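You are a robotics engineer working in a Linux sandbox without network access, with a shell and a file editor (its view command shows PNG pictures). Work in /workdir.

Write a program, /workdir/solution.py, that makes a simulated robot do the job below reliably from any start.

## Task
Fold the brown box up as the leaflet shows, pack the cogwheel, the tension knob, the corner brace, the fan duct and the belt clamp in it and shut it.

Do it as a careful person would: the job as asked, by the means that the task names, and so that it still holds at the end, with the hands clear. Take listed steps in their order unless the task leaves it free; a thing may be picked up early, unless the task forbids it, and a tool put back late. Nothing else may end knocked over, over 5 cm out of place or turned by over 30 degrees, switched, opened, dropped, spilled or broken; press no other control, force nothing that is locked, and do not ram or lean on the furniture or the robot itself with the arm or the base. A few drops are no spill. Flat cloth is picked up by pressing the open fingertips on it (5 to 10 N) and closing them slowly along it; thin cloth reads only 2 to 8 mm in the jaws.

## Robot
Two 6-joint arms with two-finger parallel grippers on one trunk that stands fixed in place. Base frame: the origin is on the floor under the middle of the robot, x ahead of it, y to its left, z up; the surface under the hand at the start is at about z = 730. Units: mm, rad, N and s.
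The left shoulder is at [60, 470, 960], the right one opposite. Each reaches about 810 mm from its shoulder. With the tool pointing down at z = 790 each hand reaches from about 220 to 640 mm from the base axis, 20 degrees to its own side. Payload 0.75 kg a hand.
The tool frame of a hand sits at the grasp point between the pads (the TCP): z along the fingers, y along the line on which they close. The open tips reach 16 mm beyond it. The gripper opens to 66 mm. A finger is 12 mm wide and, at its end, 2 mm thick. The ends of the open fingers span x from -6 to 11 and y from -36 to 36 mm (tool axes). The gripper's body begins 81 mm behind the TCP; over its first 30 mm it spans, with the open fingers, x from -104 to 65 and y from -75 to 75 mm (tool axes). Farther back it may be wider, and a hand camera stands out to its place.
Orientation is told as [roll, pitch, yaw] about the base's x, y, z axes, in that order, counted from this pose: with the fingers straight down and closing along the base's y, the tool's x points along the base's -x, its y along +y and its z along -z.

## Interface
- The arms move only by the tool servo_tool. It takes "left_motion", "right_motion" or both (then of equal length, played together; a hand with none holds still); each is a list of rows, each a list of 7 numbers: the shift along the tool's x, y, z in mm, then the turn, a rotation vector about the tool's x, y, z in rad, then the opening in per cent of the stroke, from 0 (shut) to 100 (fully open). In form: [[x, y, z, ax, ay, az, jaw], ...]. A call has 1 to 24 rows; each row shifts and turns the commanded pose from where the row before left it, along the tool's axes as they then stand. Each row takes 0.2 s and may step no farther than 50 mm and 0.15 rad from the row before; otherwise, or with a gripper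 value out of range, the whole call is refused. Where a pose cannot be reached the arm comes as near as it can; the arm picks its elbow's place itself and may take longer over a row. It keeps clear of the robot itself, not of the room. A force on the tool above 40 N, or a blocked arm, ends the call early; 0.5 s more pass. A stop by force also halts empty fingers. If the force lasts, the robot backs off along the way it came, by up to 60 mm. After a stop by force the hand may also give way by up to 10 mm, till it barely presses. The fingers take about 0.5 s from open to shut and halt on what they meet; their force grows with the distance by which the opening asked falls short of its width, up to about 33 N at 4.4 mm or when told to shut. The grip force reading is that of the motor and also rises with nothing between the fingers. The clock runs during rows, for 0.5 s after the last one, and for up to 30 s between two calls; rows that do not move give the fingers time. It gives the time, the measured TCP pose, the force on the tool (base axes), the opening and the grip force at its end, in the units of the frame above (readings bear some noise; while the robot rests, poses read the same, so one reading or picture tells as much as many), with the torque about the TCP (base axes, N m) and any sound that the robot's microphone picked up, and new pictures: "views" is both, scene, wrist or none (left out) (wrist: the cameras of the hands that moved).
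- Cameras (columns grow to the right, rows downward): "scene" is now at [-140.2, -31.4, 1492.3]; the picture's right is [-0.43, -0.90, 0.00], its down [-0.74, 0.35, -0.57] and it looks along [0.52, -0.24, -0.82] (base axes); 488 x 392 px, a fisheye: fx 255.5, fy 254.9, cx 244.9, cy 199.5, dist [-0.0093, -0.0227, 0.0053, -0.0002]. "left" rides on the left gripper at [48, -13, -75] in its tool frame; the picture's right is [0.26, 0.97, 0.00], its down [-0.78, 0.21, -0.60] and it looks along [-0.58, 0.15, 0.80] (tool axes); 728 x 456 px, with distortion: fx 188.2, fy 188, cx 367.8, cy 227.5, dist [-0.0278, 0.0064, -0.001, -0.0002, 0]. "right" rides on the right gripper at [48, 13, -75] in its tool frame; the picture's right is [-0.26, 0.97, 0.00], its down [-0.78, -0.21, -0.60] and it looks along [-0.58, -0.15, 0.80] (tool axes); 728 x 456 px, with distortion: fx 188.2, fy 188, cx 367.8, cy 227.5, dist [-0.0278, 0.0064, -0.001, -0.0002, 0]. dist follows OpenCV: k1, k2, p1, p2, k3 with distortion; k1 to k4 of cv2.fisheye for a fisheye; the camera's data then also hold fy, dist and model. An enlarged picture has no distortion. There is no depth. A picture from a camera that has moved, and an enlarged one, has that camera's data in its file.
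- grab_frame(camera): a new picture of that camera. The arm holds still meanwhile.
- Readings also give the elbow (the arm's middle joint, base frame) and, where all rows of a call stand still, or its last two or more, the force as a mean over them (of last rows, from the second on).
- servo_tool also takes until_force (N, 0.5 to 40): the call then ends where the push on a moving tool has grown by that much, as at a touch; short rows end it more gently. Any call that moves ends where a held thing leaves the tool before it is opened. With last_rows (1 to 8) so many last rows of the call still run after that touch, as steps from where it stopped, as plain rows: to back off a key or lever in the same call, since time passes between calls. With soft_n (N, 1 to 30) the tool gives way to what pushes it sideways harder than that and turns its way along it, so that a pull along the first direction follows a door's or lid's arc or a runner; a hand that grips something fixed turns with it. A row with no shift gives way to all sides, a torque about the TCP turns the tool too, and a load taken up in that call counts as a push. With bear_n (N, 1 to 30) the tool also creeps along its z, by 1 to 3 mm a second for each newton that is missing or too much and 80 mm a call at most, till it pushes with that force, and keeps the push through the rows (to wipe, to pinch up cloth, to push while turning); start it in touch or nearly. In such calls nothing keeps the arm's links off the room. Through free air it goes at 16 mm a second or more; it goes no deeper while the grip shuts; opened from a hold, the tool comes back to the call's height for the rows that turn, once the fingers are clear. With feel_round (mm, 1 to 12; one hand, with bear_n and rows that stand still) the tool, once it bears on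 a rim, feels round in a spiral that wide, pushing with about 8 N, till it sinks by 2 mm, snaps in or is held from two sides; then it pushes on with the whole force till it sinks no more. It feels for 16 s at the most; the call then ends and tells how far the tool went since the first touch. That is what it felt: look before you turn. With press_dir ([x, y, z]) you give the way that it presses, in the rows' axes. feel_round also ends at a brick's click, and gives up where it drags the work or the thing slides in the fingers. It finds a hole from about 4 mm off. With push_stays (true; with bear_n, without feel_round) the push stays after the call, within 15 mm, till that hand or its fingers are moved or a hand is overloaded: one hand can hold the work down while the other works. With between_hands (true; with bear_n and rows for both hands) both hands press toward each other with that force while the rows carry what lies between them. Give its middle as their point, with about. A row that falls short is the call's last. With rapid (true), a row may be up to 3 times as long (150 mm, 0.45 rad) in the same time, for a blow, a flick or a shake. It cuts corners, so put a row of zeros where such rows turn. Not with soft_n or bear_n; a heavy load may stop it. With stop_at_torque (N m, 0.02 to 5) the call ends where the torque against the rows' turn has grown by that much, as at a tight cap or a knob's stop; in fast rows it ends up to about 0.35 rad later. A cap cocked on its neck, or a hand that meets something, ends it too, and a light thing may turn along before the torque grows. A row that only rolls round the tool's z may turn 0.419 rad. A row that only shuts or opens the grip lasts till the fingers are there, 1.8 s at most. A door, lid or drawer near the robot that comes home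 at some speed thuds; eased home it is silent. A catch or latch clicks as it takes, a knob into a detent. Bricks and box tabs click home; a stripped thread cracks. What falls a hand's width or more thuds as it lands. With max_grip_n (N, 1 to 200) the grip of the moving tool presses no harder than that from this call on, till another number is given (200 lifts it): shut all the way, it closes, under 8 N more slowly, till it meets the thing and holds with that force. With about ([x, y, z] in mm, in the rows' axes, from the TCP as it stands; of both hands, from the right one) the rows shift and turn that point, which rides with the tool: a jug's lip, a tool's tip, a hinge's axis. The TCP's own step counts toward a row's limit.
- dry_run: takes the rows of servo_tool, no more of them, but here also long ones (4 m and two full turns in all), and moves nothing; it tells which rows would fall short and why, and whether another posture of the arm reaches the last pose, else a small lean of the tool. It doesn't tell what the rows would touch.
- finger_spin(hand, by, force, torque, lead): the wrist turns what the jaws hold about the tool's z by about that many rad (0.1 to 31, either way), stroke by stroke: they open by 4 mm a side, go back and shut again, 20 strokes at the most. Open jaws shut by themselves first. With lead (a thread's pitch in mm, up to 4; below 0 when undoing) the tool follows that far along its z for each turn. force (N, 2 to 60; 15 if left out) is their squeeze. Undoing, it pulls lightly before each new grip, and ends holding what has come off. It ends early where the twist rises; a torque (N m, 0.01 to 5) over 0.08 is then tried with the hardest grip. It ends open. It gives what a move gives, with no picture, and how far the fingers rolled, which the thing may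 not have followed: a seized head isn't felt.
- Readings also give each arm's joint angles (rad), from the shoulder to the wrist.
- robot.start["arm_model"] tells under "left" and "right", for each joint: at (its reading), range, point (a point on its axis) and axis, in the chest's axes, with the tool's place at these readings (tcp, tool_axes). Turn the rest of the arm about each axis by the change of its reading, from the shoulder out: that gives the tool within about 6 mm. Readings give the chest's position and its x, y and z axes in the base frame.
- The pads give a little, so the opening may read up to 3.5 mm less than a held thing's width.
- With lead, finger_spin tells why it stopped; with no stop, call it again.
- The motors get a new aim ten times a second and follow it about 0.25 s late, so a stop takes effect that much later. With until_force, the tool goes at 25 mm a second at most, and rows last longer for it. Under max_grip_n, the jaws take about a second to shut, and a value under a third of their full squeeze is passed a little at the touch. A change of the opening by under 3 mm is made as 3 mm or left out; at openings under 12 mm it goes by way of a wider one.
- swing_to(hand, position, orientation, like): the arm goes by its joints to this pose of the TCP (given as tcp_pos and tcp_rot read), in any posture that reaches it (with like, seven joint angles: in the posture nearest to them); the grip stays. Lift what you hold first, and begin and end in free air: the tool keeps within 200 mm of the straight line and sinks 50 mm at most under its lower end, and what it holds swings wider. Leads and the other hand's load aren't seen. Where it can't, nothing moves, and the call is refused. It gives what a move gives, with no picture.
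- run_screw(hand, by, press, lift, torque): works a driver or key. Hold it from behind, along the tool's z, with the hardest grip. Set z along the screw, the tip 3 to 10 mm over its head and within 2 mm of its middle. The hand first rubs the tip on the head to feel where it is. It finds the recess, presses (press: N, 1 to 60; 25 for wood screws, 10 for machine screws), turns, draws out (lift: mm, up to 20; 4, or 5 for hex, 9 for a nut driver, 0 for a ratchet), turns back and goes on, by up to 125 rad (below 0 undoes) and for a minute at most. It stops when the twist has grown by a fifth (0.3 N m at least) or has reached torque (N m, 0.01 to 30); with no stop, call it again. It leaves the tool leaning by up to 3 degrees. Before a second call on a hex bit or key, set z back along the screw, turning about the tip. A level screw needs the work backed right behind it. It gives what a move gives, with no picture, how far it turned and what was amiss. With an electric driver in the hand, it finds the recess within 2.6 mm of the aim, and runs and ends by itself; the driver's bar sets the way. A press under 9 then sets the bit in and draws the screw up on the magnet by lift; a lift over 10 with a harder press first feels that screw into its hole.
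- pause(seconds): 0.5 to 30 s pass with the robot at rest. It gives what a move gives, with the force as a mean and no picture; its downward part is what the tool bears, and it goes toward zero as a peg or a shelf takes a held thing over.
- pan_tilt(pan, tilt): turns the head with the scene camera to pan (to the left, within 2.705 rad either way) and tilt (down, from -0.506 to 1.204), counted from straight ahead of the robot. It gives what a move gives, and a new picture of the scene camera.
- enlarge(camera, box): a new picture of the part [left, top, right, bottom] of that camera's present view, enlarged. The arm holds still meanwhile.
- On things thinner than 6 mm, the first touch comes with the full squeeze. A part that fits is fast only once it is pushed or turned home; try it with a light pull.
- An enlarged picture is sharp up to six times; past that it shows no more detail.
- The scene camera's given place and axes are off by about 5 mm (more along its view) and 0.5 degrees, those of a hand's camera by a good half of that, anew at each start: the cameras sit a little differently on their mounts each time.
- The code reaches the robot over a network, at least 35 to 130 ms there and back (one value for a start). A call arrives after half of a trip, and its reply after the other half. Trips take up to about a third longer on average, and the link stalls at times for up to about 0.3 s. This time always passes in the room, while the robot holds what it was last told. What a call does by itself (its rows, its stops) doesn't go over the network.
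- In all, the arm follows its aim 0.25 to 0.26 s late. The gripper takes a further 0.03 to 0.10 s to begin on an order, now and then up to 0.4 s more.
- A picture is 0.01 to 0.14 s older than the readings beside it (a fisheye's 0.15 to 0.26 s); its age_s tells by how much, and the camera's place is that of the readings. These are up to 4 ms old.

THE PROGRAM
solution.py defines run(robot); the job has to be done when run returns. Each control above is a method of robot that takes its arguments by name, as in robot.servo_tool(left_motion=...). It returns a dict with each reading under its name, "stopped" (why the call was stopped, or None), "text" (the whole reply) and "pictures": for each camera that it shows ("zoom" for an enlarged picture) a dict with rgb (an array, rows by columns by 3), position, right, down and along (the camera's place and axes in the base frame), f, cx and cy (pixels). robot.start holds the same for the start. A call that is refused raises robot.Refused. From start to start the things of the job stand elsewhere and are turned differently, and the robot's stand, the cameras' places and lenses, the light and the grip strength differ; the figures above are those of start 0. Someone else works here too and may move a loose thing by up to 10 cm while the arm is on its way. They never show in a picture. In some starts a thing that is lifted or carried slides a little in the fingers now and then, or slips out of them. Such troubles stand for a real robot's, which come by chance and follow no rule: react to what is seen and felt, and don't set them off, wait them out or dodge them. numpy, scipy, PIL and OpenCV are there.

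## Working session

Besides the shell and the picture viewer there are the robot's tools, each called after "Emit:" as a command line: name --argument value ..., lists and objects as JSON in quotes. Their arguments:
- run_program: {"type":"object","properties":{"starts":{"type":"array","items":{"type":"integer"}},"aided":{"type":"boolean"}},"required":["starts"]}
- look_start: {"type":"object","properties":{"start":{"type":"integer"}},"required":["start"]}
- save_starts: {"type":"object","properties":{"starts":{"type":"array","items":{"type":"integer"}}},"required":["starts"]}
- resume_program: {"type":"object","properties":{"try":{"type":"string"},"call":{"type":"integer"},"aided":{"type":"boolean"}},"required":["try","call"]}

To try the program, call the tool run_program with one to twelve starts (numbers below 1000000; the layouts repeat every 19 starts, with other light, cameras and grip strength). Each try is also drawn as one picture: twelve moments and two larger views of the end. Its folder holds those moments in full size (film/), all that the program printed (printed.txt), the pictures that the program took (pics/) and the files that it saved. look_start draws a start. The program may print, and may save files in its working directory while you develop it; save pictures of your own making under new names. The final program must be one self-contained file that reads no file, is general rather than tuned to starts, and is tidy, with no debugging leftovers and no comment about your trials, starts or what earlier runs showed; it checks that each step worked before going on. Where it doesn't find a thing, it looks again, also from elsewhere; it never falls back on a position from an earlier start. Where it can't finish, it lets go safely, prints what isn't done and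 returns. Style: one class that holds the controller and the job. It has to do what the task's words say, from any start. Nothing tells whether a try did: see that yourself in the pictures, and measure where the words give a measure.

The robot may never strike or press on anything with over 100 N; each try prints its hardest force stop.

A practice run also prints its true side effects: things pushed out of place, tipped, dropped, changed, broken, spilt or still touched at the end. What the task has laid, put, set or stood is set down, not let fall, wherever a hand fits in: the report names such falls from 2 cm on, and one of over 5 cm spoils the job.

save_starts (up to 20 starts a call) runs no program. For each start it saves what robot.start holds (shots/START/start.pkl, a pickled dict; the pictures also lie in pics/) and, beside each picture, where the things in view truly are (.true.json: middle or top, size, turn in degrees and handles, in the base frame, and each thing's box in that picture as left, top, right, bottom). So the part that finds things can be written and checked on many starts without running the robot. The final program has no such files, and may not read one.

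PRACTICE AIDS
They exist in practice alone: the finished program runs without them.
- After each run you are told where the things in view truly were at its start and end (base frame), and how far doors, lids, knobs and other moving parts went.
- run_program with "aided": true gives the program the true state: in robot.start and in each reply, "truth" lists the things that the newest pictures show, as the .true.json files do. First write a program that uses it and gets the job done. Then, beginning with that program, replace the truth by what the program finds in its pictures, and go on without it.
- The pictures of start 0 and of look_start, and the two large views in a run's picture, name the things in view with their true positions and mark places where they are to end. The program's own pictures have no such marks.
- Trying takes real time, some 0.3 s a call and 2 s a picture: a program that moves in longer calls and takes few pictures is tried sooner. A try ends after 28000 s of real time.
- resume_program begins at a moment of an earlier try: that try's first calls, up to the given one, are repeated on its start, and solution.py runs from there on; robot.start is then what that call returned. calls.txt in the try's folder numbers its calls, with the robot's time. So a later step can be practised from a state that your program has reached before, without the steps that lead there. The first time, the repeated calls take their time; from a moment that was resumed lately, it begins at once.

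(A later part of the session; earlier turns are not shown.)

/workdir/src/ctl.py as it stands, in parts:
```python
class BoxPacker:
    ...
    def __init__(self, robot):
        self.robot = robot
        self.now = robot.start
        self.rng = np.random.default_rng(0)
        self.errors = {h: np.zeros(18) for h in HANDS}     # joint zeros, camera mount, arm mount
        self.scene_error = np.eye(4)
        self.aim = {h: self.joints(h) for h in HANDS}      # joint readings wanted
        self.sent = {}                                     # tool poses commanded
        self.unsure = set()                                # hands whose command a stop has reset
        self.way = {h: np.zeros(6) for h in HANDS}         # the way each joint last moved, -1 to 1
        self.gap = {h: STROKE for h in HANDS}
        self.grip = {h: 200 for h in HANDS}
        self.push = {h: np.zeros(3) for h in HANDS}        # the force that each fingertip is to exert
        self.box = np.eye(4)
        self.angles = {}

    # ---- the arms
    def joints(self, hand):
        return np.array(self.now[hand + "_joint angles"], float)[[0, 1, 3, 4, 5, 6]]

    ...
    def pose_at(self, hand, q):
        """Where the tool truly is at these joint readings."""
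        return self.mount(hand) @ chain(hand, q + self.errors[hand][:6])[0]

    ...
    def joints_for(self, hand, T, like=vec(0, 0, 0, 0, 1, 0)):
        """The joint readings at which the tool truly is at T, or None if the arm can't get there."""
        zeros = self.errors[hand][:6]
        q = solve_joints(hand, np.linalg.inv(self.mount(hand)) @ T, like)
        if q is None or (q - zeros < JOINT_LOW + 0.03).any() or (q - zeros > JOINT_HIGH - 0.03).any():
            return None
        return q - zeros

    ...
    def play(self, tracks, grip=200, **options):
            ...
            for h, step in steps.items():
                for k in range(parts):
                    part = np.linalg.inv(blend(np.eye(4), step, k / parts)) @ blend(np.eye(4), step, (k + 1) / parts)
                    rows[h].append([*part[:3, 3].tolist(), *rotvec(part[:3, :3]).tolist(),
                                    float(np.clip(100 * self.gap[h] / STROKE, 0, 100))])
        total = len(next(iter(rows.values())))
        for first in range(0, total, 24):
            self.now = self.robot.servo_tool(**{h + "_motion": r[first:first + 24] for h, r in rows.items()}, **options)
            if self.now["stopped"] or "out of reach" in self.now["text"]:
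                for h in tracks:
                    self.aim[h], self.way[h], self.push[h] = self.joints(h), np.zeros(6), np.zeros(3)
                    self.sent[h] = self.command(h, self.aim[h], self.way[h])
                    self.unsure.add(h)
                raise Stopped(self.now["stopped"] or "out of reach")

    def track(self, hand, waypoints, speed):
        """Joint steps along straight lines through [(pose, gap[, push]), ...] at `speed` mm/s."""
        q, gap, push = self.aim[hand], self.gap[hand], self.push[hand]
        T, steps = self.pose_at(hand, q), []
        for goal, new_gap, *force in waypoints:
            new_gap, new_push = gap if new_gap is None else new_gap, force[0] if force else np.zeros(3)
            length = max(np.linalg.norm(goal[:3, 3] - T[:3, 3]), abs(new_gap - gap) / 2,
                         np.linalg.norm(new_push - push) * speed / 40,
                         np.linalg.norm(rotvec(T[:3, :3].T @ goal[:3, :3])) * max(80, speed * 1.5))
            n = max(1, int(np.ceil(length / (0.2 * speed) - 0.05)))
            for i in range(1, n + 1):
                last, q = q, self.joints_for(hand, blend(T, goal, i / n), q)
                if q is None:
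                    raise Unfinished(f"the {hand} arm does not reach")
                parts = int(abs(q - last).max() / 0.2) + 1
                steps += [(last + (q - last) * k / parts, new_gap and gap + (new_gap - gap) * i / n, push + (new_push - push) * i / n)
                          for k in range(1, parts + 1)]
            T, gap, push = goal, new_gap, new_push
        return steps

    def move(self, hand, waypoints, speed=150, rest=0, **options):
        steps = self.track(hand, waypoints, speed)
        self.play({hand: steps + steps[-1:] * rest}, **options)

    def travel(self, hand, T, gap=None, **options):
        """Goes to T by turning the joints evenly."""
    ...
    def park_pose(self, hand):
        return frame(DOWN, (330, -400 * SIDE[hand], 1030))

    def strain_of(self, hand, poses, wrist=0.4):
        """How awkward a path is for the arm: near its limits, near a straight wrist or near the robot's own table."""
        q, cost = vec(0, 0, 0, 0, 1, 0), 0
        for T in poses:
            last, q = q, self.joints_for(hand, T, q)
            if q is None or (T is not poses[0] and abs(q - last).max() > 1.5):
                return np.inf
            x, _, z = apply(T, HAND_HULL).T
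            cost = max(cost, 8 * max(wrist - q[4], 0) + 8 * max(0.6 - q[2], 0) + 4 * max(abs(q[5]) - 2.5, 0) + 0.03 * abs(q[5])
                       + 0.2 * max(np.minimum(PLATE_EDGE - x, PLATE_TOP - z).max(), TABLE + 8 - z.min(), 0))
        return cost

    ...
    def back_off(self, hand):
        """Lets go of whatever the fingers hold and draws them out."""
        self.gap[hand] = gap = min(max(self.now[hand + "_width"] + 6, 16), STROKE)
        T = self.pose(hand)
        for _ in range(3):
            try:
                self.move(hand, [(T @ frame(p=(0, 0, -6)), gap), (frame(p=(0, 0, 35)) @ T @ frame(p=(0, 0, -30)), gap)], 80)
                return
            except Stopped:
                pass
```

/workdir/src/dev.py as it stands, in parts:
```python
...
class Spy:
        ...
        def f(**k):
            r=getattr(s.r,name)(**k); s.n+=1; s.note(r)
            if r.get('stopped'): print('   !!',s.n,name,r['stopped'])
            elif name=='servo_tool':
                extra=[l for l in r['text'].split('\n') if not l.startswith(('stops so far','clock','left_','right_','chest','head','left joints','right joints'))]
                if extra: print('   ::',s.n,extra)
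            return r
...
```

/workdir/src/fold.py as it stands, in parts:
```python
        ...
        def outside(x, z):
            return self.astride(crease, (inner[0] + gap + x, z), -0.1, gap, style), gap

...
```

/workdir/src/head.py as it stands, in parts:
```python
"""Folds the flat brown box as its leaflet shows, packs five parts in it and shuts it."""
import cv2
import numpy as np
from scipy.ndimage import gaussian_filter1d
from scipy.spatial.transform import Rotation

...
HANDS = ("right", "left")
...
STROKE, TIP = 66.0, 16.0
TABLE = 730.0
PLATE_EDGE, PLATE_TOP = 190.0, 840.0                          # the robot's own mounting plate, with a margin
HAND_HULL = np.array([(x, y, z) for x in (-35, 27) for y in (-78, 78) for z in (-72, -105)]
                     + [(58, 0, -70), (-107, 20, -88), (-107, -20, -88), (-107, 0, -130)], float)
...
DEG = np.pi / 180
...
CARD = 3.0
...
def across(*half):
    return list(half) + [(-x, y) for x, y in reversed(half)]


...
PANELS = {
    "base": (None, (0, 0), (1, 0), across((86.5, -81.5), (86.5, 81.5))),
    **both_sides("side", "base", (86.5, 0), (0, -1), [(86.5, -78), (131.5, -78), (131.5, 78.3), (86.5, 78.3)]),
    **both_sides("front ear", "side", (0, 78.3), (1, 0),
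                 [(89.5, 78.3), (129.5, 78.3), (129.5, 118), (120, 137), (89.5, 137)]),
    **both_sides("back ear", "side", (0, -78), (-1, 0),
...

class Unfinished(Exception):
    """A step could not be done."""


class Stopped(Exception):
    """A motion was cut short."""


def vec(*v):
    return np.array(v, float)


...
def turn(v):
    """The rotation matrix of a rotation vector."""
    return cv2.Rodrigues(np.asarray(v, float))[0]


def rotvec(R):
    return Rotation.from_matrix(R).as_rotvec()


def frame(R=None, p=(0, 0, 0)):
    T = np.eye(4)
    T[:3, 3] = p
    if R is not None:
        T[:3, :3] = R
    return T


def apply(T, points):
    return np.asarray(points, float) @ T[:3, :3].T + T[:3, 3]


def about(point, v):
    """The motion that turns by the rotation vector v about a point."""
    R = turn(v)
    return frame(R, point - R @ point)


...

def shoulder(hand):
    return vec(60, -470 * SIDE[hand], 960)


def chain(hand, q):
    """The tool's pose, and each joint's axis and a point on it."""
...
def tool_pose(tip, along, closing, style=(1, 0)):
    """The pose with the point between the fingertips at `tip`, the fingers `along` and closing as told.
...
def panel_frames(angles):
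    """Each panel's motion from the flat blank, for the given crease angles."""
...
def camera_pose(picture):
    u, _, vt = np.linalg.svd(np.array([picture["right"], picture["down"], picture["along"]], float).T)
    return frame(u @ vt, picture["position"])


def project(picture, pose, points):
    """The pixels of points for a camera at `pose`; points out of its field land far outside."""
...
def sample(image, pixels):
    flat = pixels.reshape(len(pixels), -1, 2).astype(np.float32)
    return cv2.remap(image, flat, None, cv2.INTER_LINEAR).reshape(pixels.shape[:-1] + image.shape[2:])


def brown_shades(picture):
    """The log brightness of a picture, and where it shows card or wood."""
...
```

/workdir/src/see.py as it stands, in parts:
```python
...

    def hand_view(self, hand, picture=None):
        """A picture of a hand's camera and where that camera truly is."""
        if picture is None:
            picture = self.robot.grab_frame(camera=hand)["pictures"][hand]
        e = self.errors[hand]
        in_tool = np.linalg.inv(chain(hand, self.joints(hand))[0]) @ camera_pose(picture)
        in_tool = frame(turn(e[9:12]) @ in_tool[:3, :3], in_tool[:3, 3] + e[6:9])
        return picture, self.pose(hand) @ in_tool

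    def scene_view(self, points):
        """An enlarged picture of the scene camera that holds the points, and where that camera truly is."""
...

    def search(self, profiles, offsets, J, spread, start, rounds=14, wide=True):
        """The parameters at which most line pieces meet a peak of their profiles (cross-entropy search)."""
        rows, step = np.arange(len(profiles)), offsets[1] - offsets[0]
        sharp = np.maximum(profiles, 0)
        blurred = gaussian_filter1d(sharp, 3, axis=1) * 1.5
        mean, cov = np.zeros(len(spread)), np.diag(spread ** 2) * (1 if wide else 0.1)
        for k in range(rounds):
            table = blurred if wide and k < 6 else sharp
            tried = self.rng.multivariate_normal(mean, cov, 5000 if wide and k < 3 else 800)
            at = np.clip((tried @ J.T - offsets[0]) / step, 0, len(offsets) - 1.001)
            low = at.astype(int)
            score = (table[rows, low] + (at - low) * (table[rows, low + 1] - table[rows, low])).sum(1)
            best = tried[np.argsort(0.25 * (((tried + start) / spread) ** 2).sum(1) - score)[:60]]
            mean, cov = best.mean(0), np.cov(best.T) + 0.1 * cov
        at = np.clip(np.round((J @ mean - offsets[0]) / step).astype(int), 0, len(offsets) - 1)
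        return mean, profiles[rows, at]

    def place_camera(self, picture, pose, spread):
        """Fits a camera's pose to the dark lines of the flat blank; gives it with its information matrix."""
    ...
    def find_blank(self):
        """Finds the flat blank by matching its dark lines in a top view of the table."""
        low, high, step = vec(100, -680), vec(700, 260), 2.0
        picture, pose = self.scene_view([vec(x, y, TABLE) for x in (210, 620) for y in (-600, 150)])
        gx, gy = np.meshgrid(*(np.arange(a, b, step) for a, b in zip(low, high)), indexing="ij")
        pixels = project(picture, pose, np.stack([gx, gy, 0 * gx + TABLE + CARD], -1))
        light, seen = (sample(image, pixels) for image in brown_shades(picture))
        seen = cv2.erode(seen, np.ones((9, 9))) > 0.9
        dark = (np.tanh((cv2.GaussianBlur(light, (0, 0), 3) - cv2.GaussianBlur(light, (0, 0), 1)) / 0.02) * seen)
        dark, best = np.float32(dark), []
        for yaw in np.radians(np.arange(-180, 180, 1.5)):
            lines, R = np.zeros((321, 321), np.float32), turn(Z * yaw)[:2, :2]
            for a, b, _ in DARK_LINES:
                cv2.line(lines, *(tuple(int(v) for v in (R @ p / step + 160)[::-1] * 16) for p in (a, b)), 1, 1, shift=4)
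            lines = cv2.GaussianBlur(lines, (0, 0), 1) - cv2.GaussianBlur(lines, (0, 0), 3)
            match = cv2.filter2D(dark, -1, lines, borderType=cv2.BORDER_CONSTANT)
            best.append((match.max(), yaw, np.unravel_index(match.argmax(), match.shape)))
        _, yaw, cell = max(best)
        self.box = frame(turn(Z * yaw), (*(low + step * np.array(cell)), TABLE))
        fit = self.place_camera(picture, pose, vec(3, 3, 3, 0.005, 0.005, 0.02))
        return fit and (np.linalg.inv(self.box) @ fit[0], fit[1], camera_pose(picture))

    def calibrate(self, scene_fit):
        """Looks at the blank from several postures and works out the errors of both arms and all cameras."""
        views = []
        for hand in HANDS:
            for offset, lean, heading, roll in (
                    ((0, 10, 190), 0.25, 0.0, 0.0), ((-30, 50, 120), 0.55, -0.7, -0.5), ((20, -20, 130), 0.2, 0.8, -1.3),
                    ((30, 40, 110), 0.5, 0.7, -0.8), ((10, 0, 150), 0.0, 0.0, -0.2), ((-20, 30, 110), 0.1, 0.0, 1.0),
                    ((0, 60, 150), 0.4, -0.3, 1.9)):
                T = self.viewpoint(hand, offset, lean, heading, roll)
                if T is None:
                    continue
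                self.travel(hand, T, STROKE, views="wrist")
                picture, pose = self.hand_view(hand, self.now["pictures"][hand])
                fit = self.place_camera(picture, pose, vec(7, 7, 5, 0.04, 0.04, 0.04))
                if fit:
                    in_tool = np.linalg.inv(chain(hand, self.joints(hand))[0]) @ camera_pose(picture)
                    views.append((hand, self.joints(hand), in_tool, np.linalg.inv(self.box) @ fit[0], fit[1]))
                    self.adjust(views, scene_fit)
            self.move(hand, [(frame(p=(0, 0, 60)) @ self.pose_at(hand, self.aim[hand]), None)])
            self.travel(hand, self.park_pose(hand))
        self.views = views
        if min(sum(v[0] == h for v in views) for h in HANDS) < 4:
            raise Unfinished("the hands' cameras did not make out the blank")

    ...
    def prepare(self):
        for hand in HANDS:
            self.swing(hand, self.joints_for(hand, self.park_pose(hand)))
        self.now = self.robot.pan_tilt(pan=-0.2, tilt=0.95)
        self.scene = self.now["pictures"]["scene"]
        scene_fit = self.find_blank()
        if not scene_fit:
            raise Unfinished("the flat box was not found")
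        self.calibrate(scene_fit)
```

View /workdir/v/a.png

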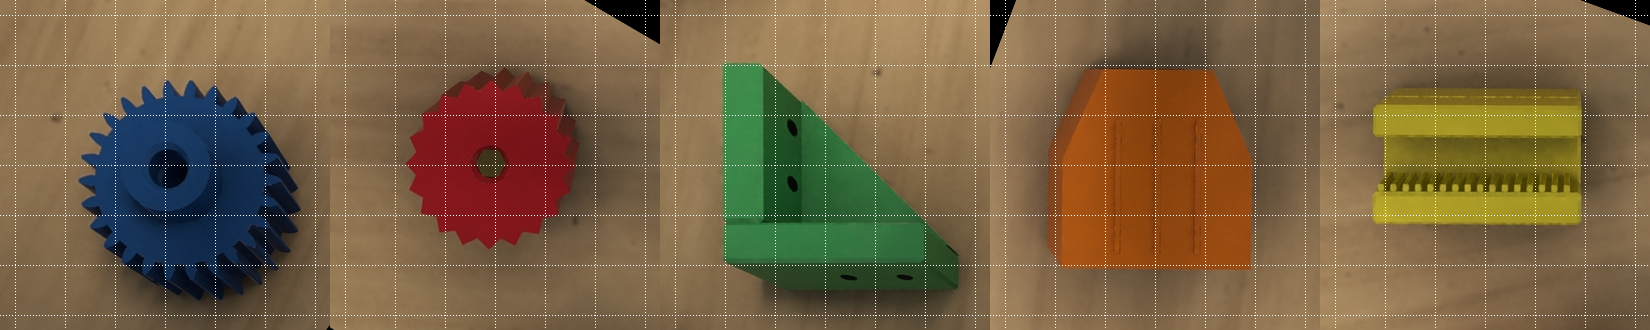

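```bash
cd /workdir; mkdir -p old; cp -r src old/src5; python3 - <<'E'
import re
p='src/head.py'; s=open(p).read()
s=s.replace('import cv2\nimport numpy as np\nfrom scipy.ndimage import gaussian_filter1d\n','from itertools import product\n\nimport cv2\nimport numpy as np\nfrom scipy.ndimage import gaussian_filter1d\nfrom scipy.spatial import cKDTree\n')
s=s.replace('''

class Unfinished(Exception):''','''
# where the box is slid to, so that the arms reach what they work on: (x, y) of its middle
NEAR_EDGE_SPOT, FRONT_SPOT, PACKING_SPOT = (390, -162), (335, -130), (335, -10)
PLACES_IN_BOX = [(48, -32), (-48, -32), (48, 26), (-48, 26), (0, -3)]


# ---- the parts
def prism(outline, height):
    return [(x, y, z) for x, y in outline for z in (0, height)]


def disc(radius, height):
    return prism([(radius * np.cos(a), radius * np.sin(a)) for a in np.arange(24) * 15 * DEG], height)


# name: (colour as shares of red, green and blue, with the wood's as white; corners;
#        grips as (x, y, heading of the closing line, width))
PARTS = {
    "cogwheel": ((0.10, 0.27, 0.63), disc(20.5, 11) + disc(8, 17), [(0, 0, a, 40) for a in range(0, 180, 15)]),
    "tension knob": ((0.64, 0.16, 0.21), disc(17, 17), [(0, 0, a, 33) for a in range(0, 180, 15)]),
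    "corner brace": ((0.19, 0.47, 0.34), prism([(-20, -20), (20, -20), (20, -12), (-12, 20), (-20, 20)], 18),
                     [(0, -15, 0, 40), (-15, 0, 90, 40)]),
    "fan duct": ((0.57, 0.34, 0.09), prism([(-19, -20), (19, -20), (19, 1), (11, 20), (-11, 20), (-19, 1)], 17),
                 [(0, -8, 0, 38), (0, 0, 90, 40)]),
    "belt clamp": ((0.42, 0.44, 0.14), prism(across((21, -12), (21, 12)), 17), [(0, 0, 90, 24), (0, 0, 0, 42)]),
}
WOOD, GREY = (0.333, 0.333, 0.333), (0.24, 0.31, 0.45)
PART_GRIP = 20


class Unfinished(Exception):''')
s=s.replace('"""A motion was cut short."""','"""A motion was cut short, or can\'t be made."""')
s=s.replace('''def shoulder(hand):''','''def on_table(x, y, yaw=0.0):
    return frame(turn(Z * yaw), (x, y, TABLE))


def raised(T, height):
    return frame(p=Z * height) @ T


def shoulder(hand):''')
s+='''

def table_grid(low, high, step, height):
    x, y = np.meshgrid(*(np.arange(a, b, step) for a, b in zip(low, high)), indexing="ij")
    return np.stack([x, y, np.full_like(x, TABLE + height, float)], -1)


def colour_map(view, grid):
    """What each point of a grid looks like: a part (by its number), wood (5) or anything else (6)."""
    picture = view[0]
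    wood = np.median(picture["rgb"][brown_shades(picture)[1] > 0], axis=0)
    rgb = sample(np.float32(picture["rgb"] / wood), project(*view, grid))
    shares = rgb / (rgb.sum(2, keepdims=True) + 1e-6)
    colours = [part[0] for part in PARTS.values()] + [WOOD, GREY]
    nearest = np.argmin([((shares - np.float32(c)) ** 2).sum(2) for c in colours], axis=0)
    return np.where(rgb.mean(2) > 0.17, nearest, 6)


def blobs(mask, grid, least):
    """The outlines, on the grid's plane, of the patches of a mask that cover at least so many square mm."""
    mask = cv2.morphologyEx(np.uint8(mask), cv2.MORPH_OPEN, np.ones((3, 3)))
    mask = cv2.morphologyEx(mask, cv2.MORPH_CLOSE, np.ones((5, 5)))
    cell = (grid[1, 0, 0] - grid[0, 0, 0]) ** 2
    return [grid[c[:, 0, 1], c[:, 0, 0], :2] for c in cv2.findContours(mask, cv2.RETR_EXTERNAL, cv2.CHAIN_APPROX_SIMPLE)[0]
            if cv2.contourArea(c) * cell > least]


def fit_part(corners, outline, eye):
    """The misfit (mm) and the pose of a part whose silhouette on the table, seen from `eye`, has that outline."""
    ways = np.array([turn(Z * a)[:2, 0] for a in np.arange(36) * 10 * DEG])
    yaws = np.arange(0, 360, 2) * DEG
    turned = np.array([corners @ turn(Z * a).T for a in yaws])
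    scale = ((eye[2] - TABLE) / (eye[2] - TABLE - turned[..., 2]))[..., None]
    seen, at = (outline @ ways.T).max(0), np.tile(outline.mean(0), (len(yaws), 1))
    for _ in range(4):
        misfit = seen - ((eye[:2] + (turned[..., :2] + at[:, None] - eye[:2]) * scale) @ ways.T).max(1)
        at += misfit @ ways * 2 / len(ways) / scale.mean()
    misfit = np.sqrt((misfit ** 2).mean(1))
    best = misfit.argmin()
    return misfit[best], on_table(*at[best], yaws[best])
'''
open(p,'w').write(s)

p='src/ctl.py'; s=open(p).read()
s=s.replace('raise Unfinished(f"the {hand} arm does not reach")','raise Stopped(f"the {hand} arm does not reach")')
s=s.replace('''        self.box = np.eye(4)
        self.angles = {}
''','''        self.plain = dict(robot.start["pictures"])         # an unenlarged picture of each camera
        self.in_tool = {h: self.camera_in_tool(h, self.plain[h]) for h in HANDS}
        self.clicks = 0
        self.box = np.eye(4)
        self.angles = dict.fromkeys(PANELS, 0.0)
        self.parts = {}                                    # name: (pose, grips)
        self.lookalikes = None                             # where other things of the parts' colours lie
        self.clutter = np.zeros((0, 3))                    # (x, y, colour) of all that lies on the table
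''')
s=s.replace('''            if self.now["stopped"] or "out of reach"''','''            self.clicks += self.now["text"].partition("heard:")[2].partition("\\n")[0].count("click")
            if self.now["stopped"] or "out of reach"''')
s=s.replace('''    def strain_of(self, hand, poses, wrist=0.4):
        """How awkward a path is for the arm: near its limits, near a straight wrist or near the robot's own table."""''','''    def park(self):
        """Lifts the hands clear of the box and takes them out of the scene camera's view."""
        for hand in HANDS:
            T = self.pose_at(hand, self.aim[hand])
            if np.linalg.norm(T[:3, 3] - self.park_pose(hand)[:3, 3]) > 40:
                for height in np.arange(TABLE + 110 - T[2, 3], 10, -20):
                    if self.joints_for(hand, raised(T, height)) is not None:
                        self.move(hand, [(raised(T, height), None)])
                        break
                self.travel(hand, self.park_pose(hand), STROKE)

    def strain_of(self, hand, poses, wrist=0.4, floor=8):
        """How awkward a path is for the arm: near its limits or a straight wrist, near the table or what stands round it."""''')
s=s.replace('''            cost = max(cost, 8 * max(wrist - q[4], 0) + 8 * max(0.6 - q[2], 0) + 4 * max(abs(q[5]) - 2.5, 0) + 0.03 * abs(q[5])
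                       + 0.2 * max(np.minimum(PLATE_EDGE - x, PLATE_TOP - z).max(), TABLE + 8 - z.min(), 0))''','''            joints = 8 * max(wrist - q[4], 0) + 8 * max(0.6 - q[2], 0) + 4 * max(abs(q[5]) - 2.5, 0) + 0.03 * abs(q[5])
            room = max(np.minimum(PLATE_EDGE - x, PLATE_TOP - z).max(), TABLE + floor - z.min(), 0)
            leaflet = max((x - 0.7 * (z - TABLE)).max() - LEAFLET_FOOT, 0)
            cost = max(cost, joints + 0.2 * room + 0.003 * leaflet)''')
s=s.replace('''            except Stopped:
                pass''','''            except Stopped:
                pass

    def attempt(self, step, *args):
        """Runs a step and tells whether it ran to its end; if not, the hands let go."""
        try:
            step(*args)
            return True
        except (Stopped, self.robot.Refused):
            for hand in HANDS:
                if self.pose(hand)[2, 3] < TABLE + 250:
                    self.back_off(hand)
            return False''')
open(p,'w').write(s)
s=open('src/head.py').read().replace("HAND_HULL =","LEAFLET_FOOT = 535.0                                          # a leaning leaflet may stand from here on\nHAND_HULL =",1); open('src/head.py','w').write(s)

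p='src/see.py'; s=open(p).read()
a=s.index('    def hand_view'); b=s.index('    def search')
s=s[:a]+'''    def camera_in_tool(self, hand, picture):
        return np.linalg.inv(chain(hand, self.joints(hand))[0]) @ camera_pose(picture)

    def hand_camera(self, hand, in_tool):
        """Where a camera that is said to sit at `in_tool` truly is."""
        e = self.errors[hand]
        return self.pose(hand) @ frame(turn(e[9:12]) @ in_tool[:3, :3], in_tool[:3, 3] + e[6:9])

    def view(self, camera, points):
        """An enlarged picture that holds the points, and where its camera truly is."""
        plain = self.plain[camera]
        size = vec(*plain["rgb"].shape[1::-1])
        pose = self.scene_error @ camera_pose(plain) if camera == "scene" else self.hand_camera(camera, self.in_tool[camera])
        pixels = np.clip(project(plain, pose, points), 0, size)
        middle, half = (pixels.max(0) + pixels.min(0)) / 2, np.maximum(np.ptp(pixels, axis=0) / 2 + 2, 30)
        if camera == "scene":
            half = half.max()
        box = np.r_[np.maximum(middle - half, 0), np.minimum(middle + half, size)]
        picture = self.robot.enlarge(camera=camera, box=[int(v) for v in box])["pictures"]["zoom"]
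        if camera == "scene":
            return picture, self.scene_error @ camera_pose(picture)
        return picture, self.hand_camera(camera, self.camera_in_tool(camera, picture))

'''+s[b:]
s=s.replace('self.scene_view([vec','self.view("scene", [vec')
s=s.replace('''        gx, gy = np.meshgrid(*(np.arange(a, b, step) for a, b in zip(low, high)), indexing="ij")
        pixels = project(picture, pose, np.stack([gx, gy, 0 * gx + TABLE + CARD], -1))''','''        pixels = project(picture, pose, table_grid(low, high, step, CARD))''')
s=s.replace('''                picture, pose = self.hand_view(hand, self.now["pictures"][hand])
                fit = self.place_camera(picture, pose, vec''','''                picture = self.now["pictures"][hand]
                in_tool = self.camera_in_tool(hand, picture)
                fit = self.place_camera(picture, self.hand_camera(hand, in_tool), vec''')
s=s.replace('''                    in_tool = np.linalg.inv(chain(hand, self.joints(hand))[0]) @ camera_pose(picture)
''','')
s=s.replace('self.scene = self.now["pictures"]["scene"]','self.plain["scene"] = self.now["pictures"]["scene"]')
s=s.replace("        self.views = views\n","")
open(p,'w').write(s)
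E
cat > src/parts.py <<'E'

    # ---- the parts

    def find_part(self, name, view, grid, colours):
        """The pose and the grips of a part in a view, or None; one that has toppled is taken as a block."""
        eye = view[1][:3, 3]
        outlines = blobs(colours == list(PARTS).index(name), grid, 300)
        fits = [fit_part(np.array(PARTS[name][1]), outline, eye) for outline in outlines]
        if fits and min(f[0] for f in fits) < 1.9:
            return min(fits, key=lambda f: f[0])[1], PARTS[name][2]
        for outline in outlines if self.lookalikes is not None else []:
            shrunk = eye[:2] + (outline - eye[:2]) * (1 - 9 / (eye[2] - TABLE))
            centre, size, yaw = cv2.minAreaRect(np.float32(shrunk))
            if 30 < max(size) < 80 and self.lookalikes.query(centre)[0] > 15:
                return on_table(*centre, yaw * DEG), [(0, 0, a, w) for a, w in zip((0, 90), size) if w < max(min(size) + 8, 45)]
        return None

    def survey(self):
        """Finds the parts, and all else that lies on the table, with the scene camera."""
        self.park()
        view = self.view("scene", [vec(x, y, TABLE) for x in (190, 700) for y in (-280, 380)])
        grid = table_grid((130, -420), (780, 460), 1.0, 0)
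        colours = colour_map(view, grid)
        found = {name: self.find_part(name, view, grid, colours) for name in PARTS}
        self.parts = {name: part for name, part in found.items() if part}
        things = cv2.morphologyEx(np.uint8(colours != 5), cv2.MORPH_OPEN, np.ones((7, 7)))[::4, ::4] > 0
        self.clutter = np.c_[grid[::4, ::4][things][:, :2], colours[::4, ::4][things]]
        if self.lookalikes is None and len(self.parts) == len(PARTS):
            apart = cKDTree([pose[:2, 3] for pose, _ in self.parts.values()]).query(self.clutter[:, :2])[0] > 45
            self.lookalikes = cKDTree(self.clutter[apart, :2])

    def outline(self, box):
        """Points along the edges of all panels, with the box standing at that pose."""
        frames, points = panel_frames(self.angles), []
        for name, (_, _, _, corners) in PANELS.items():
            corners = apply(box @ frames[name], [(x, y, 0) for x, y in corners])
            points += list(np.linspace(corners, np.roll(corners, 1, axis=0), 12))
        return np.concatenate(points)

    def room(self, name):
        """Tells for points on the table how far the nearest thing other than this part is."""
        own = ((self.clutter[:, 2] == list(PARTS).index(name))
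               & (np.linalg.norm(self.clutter[:, :2] - self.parts[name][0][:2, 3], axis=1) < 50))
        walls = self.outline(self.box)
        tree = cKDTree(np.r_[self.clutter[~own, :2], walls[walls[:, 2] > TABLE + 8, :2]])
        return lambda points: tree.query(np.asarray(points)[..., :2])[0]

    def plan_carry(self, name, spots, headings, lean):
        """The best hand, grip, width and end pose for taking a part to one of the spots [(point, cost), ...].

        The closing line ends along one of the headings; the hand leans by the same angle at both ends."""
        (part, grips), room, picks = self.parts[name], self.room(name), []
        for hand, (x, y, heading, width), flip, tilt in product(HANDS, grips, (1, -1), range(-lean, lean + 1, 10)):
            closing = turn(Z * heading * DEG) @ X
            fingers = [vec(x, y, 0) + closing * k * (width / 2 + d) for k in (1, -1) for d in (6, 13)]
            grip = tool_pose(vec(x, y, 5), -Z, closing, (flip, tilt * DEG))
            cost = (self.strain_of(hand, [part @ grip, raised(part @ grip, 80)], floor=55) + abs(tilt) * DEG
                    + 0.1 * max(12 - room(apply(part, fingers)).min(), 0) + 0.02 * (width - grips[0][3]))
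            picks += [(cost, hand, grip, width, heading * DEG)] * int(cost < 6)
        picks.sort(key=lambda pick: pick[0])
        best, plan = 6, None
        for hand in HANDS:
            for cost, _, grip, width, heading in [pick for pick in picks if pick[1] == hand][:12]:
                for (point, price), end in product(sorted(spots, key=lambda spot: spot[1]), headings):
                    if cost + price < best:
                        T = frame(turn(Z * (end - heading)), point) @ grip
                        total = cost + price + self.strain_of(hand, [T, raised(T, 80)], floor=55)
                        if total < best:
                            best, plan = total, (hand, grip, width, T)
        return plan

    def carry(self, name, hand, grip, width, end):
        """Takes a close look at a part, picks it up and sets it down with the tool at `end`."""
        part, grips = self.parts[name]
        gap = min(width + 16, STROKE)
        self.travel(hand, raised(part @ grip, 80), STROKE)
        view = self.view(hand, apply(part, prism(across((50, -50), (50, 50)), 18)))
        grid = table_grid(part[:2, 3] - 70, part[:2, 3] + 70, 0.5, 0)
        seen = self.find_part(name, view, grid, colour_map(view, grid))
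        if not seen or np.linalg.norm(seen[0][:2, 3] - part[:2, 3]) > 25:
            raise Stopped(f"the {name} has moved")
        wanted = (part @ grip)[:3, 1]
        x, y, heading, width = max(seen[1], key=lambda g: abs(seen[0][:3, :3] @ turn(Z * g[2] * DEG)[:, 0] @ wanted))
        closing = seen[0][:3, :3] @ turn(Z * heading * DEG)[:, 0]
        twist = np.arcsin(np.cross(wanted, closing * np.sign(closing @ wanted))[2])
        T = frame(turn(Z * twist), apply(seen[0], (x, y, 5)) - apply(part @ grip, Z * TIP)) @ part @ grip
        T = about(apply(part @ grip, Z * TIP), Z * twist) @ part @ grip
        T[:2, 3] += (apply(seen[0], (x, y, 0)) - apply(T, Z * TIP))[:2]
        self.move(hand, [(raised(T, 40), gap)], 100)
        self.move(hand, [(T, gap)], 50, rest=1)
        self.move(hand, [(T, 0)], rest=6, grip=PART_GRIP)
        if self.now[hand + "_width"] < min(width - 12, 12):
            raise Stopped(f"the {name} is not in the fingers")
        self.move(hand, [(raised(T, 80), 0)], 100, grip=PART_GRIP)
        self.travel(hand, raised(end, 80), 0, grip=PART_GRIP)
        self.move(hand, [(raised(end, 15), 0)], 100, grip=PART_GRIP)
        self.move(hand, [(end, 0)], 40, rest=1, grip=PART_GRIP)
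        gap = min(self.now[hand + "_width"] + 10, STROKE)
        self.move(hand, [(end, gap), (end, gap), (raised(end, 80), gap)], 100)

    def set_aside(self, name, zone):
        """Takes a part to a free spot outside the zone, within easy reach of an arm."""
        points = table_grid((260, -200), (620, 300), 20, 0).reshape(-1, 3)
        room = self.room(name)(points)
        reach = np.min([np.linalg.norm((points - shoulder(h))[:, :2], axis=1) for h in HANDS], axis=0)
        costs = (0.03 * np.maximum(75 - room, 0) + 0.01 * np.maximum(reach - 540, 0)
                 + 0.004 * np.clip(160 - points[:, 1], 0, 150) + 0.002 * np.maximum(points[:, 1] - 200, 0))
        spots = [(p, c) for p, c, r in zip(points, costs, room) if r > 42 and depth_in(zone, p) < -55]
        plan = self.plan_carry(name, spots, np.arange(12) * 30 * DEG, 40)
        if not plan:
            raise Unfinished(f"the {name} is out of reach")
        self.attempt(self.carry, name, *plan)

    def zone(self, goal):
        """The ground that the box covers on its way to `goal`, with room for a finger before its front."""
        points = np.r_[self.outline(self.box), self.outline(goal)]
        if self.angles["front"] < 30 * DEG and self.angles["front ear+"] > 45 * DEG:
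            points = np.r_[points, apply(goal, [(0, 225, 0)])]
        return cv2.convexHull(np.float32(points[:, :2]))

    def clear_way(self, goal):
        """Sets aside the parts that lie in the box's way; tells whether there were any."""
        zone = self.zone(goal)
        for tries in range(14):
            self.survey()
            in_way = [name for name, (pose, _) in self.parts.items()
                      if depth_in(zone, pose[:3, 3]) > -40 and not self.inside(pose[:3, 3])]
            if not in_way:
                return tries > 0
            self.set_aside(max(in_way, key=lambda name: self.parts[name][0][1, 3]), zone)
        raise Unfinished("the parts could not be cleared from the box's way")

    def inside(self, point):
        """Whether a point lies between the walls of the folded box."""
        x, y, _ = apply(np.linalg.inv(self.box), point)
        return self.angles["front"] > 80 * DEG and abs(x) < 80 and abs(y) < 75

    def packed(self):
        """Looks into the box from above and tells where the parts in it lie."""
        self.park()
        self.travel("right", self.overlook("right", apply(self.box, (0, 0, 0)), -self.box[:3, 1], 0), STROKE)
        view = self.view("right", apply(self.box, prism(across((90, -85), (90, 85)), 48)))
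        grid = table_grid(self.box[:2, 3] - 130, self.box[:2, 3] + 130, 1.0, 15)
        colours = colour_map(view, grid)
        found = {}
        for number, name in enumerate(PARTS):
            for outline in blobs(colours == number, grid, 150):
                centre = vec(*cv2.minAreaRect(np.float32(outline))[0], TABLE)
                if self.inside(centre):
                    found[name] = centre
        return found

    def pack(self):
        for _ in range(16):
            self.bring_to(PACKING_SPOT, "base")
            taken = self.packed()
            missing = [name for name in PARTS if name not in taken]
            if not missing:
                return
            self.survey()
            seen = [name for name in missing if name in self.parts]
            if not seen:
                continue
            name = min(seen, key=lambda name: self.parts[name][0][1, 3])
            places = [apply(self.box, (x, y, CARD + 0.5)) for x, y in PLACES_IN_BOX]
            spots = [(p, 0.02 * k + 0.1 * sum(max(46 - np.linalg.norm((p - q)[:2]), 0) for q in taken.values()))
                     for k, p in enumerate(places)]
            yaw = rotvec(self.box[:3, :3])[2]
            plan = self.plan_carry(name, spots, (yaw + np.pi / 2, yaw - np.pi / 2), 20)
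            if plan:
                self.attempt(self.carry, name, *plan)
            else:
                self.set_aside(name, self.zone(self.box))
        raise Unfinished(f"not in the box: {', '.join(missing)}")
E
sed -i '/T = frame(turn(Z \* twist), apply(seen/d' src/parts.py
cat >> src/head.py <<'E'


def depth_in(polygon, point):
    """How far a point lies inside a polygon; below zero outside."""
    return cv2.pointPolygonTest(polygon, (float(point[0]), float(point[1])), True)
E
```

```text
(no output)
```

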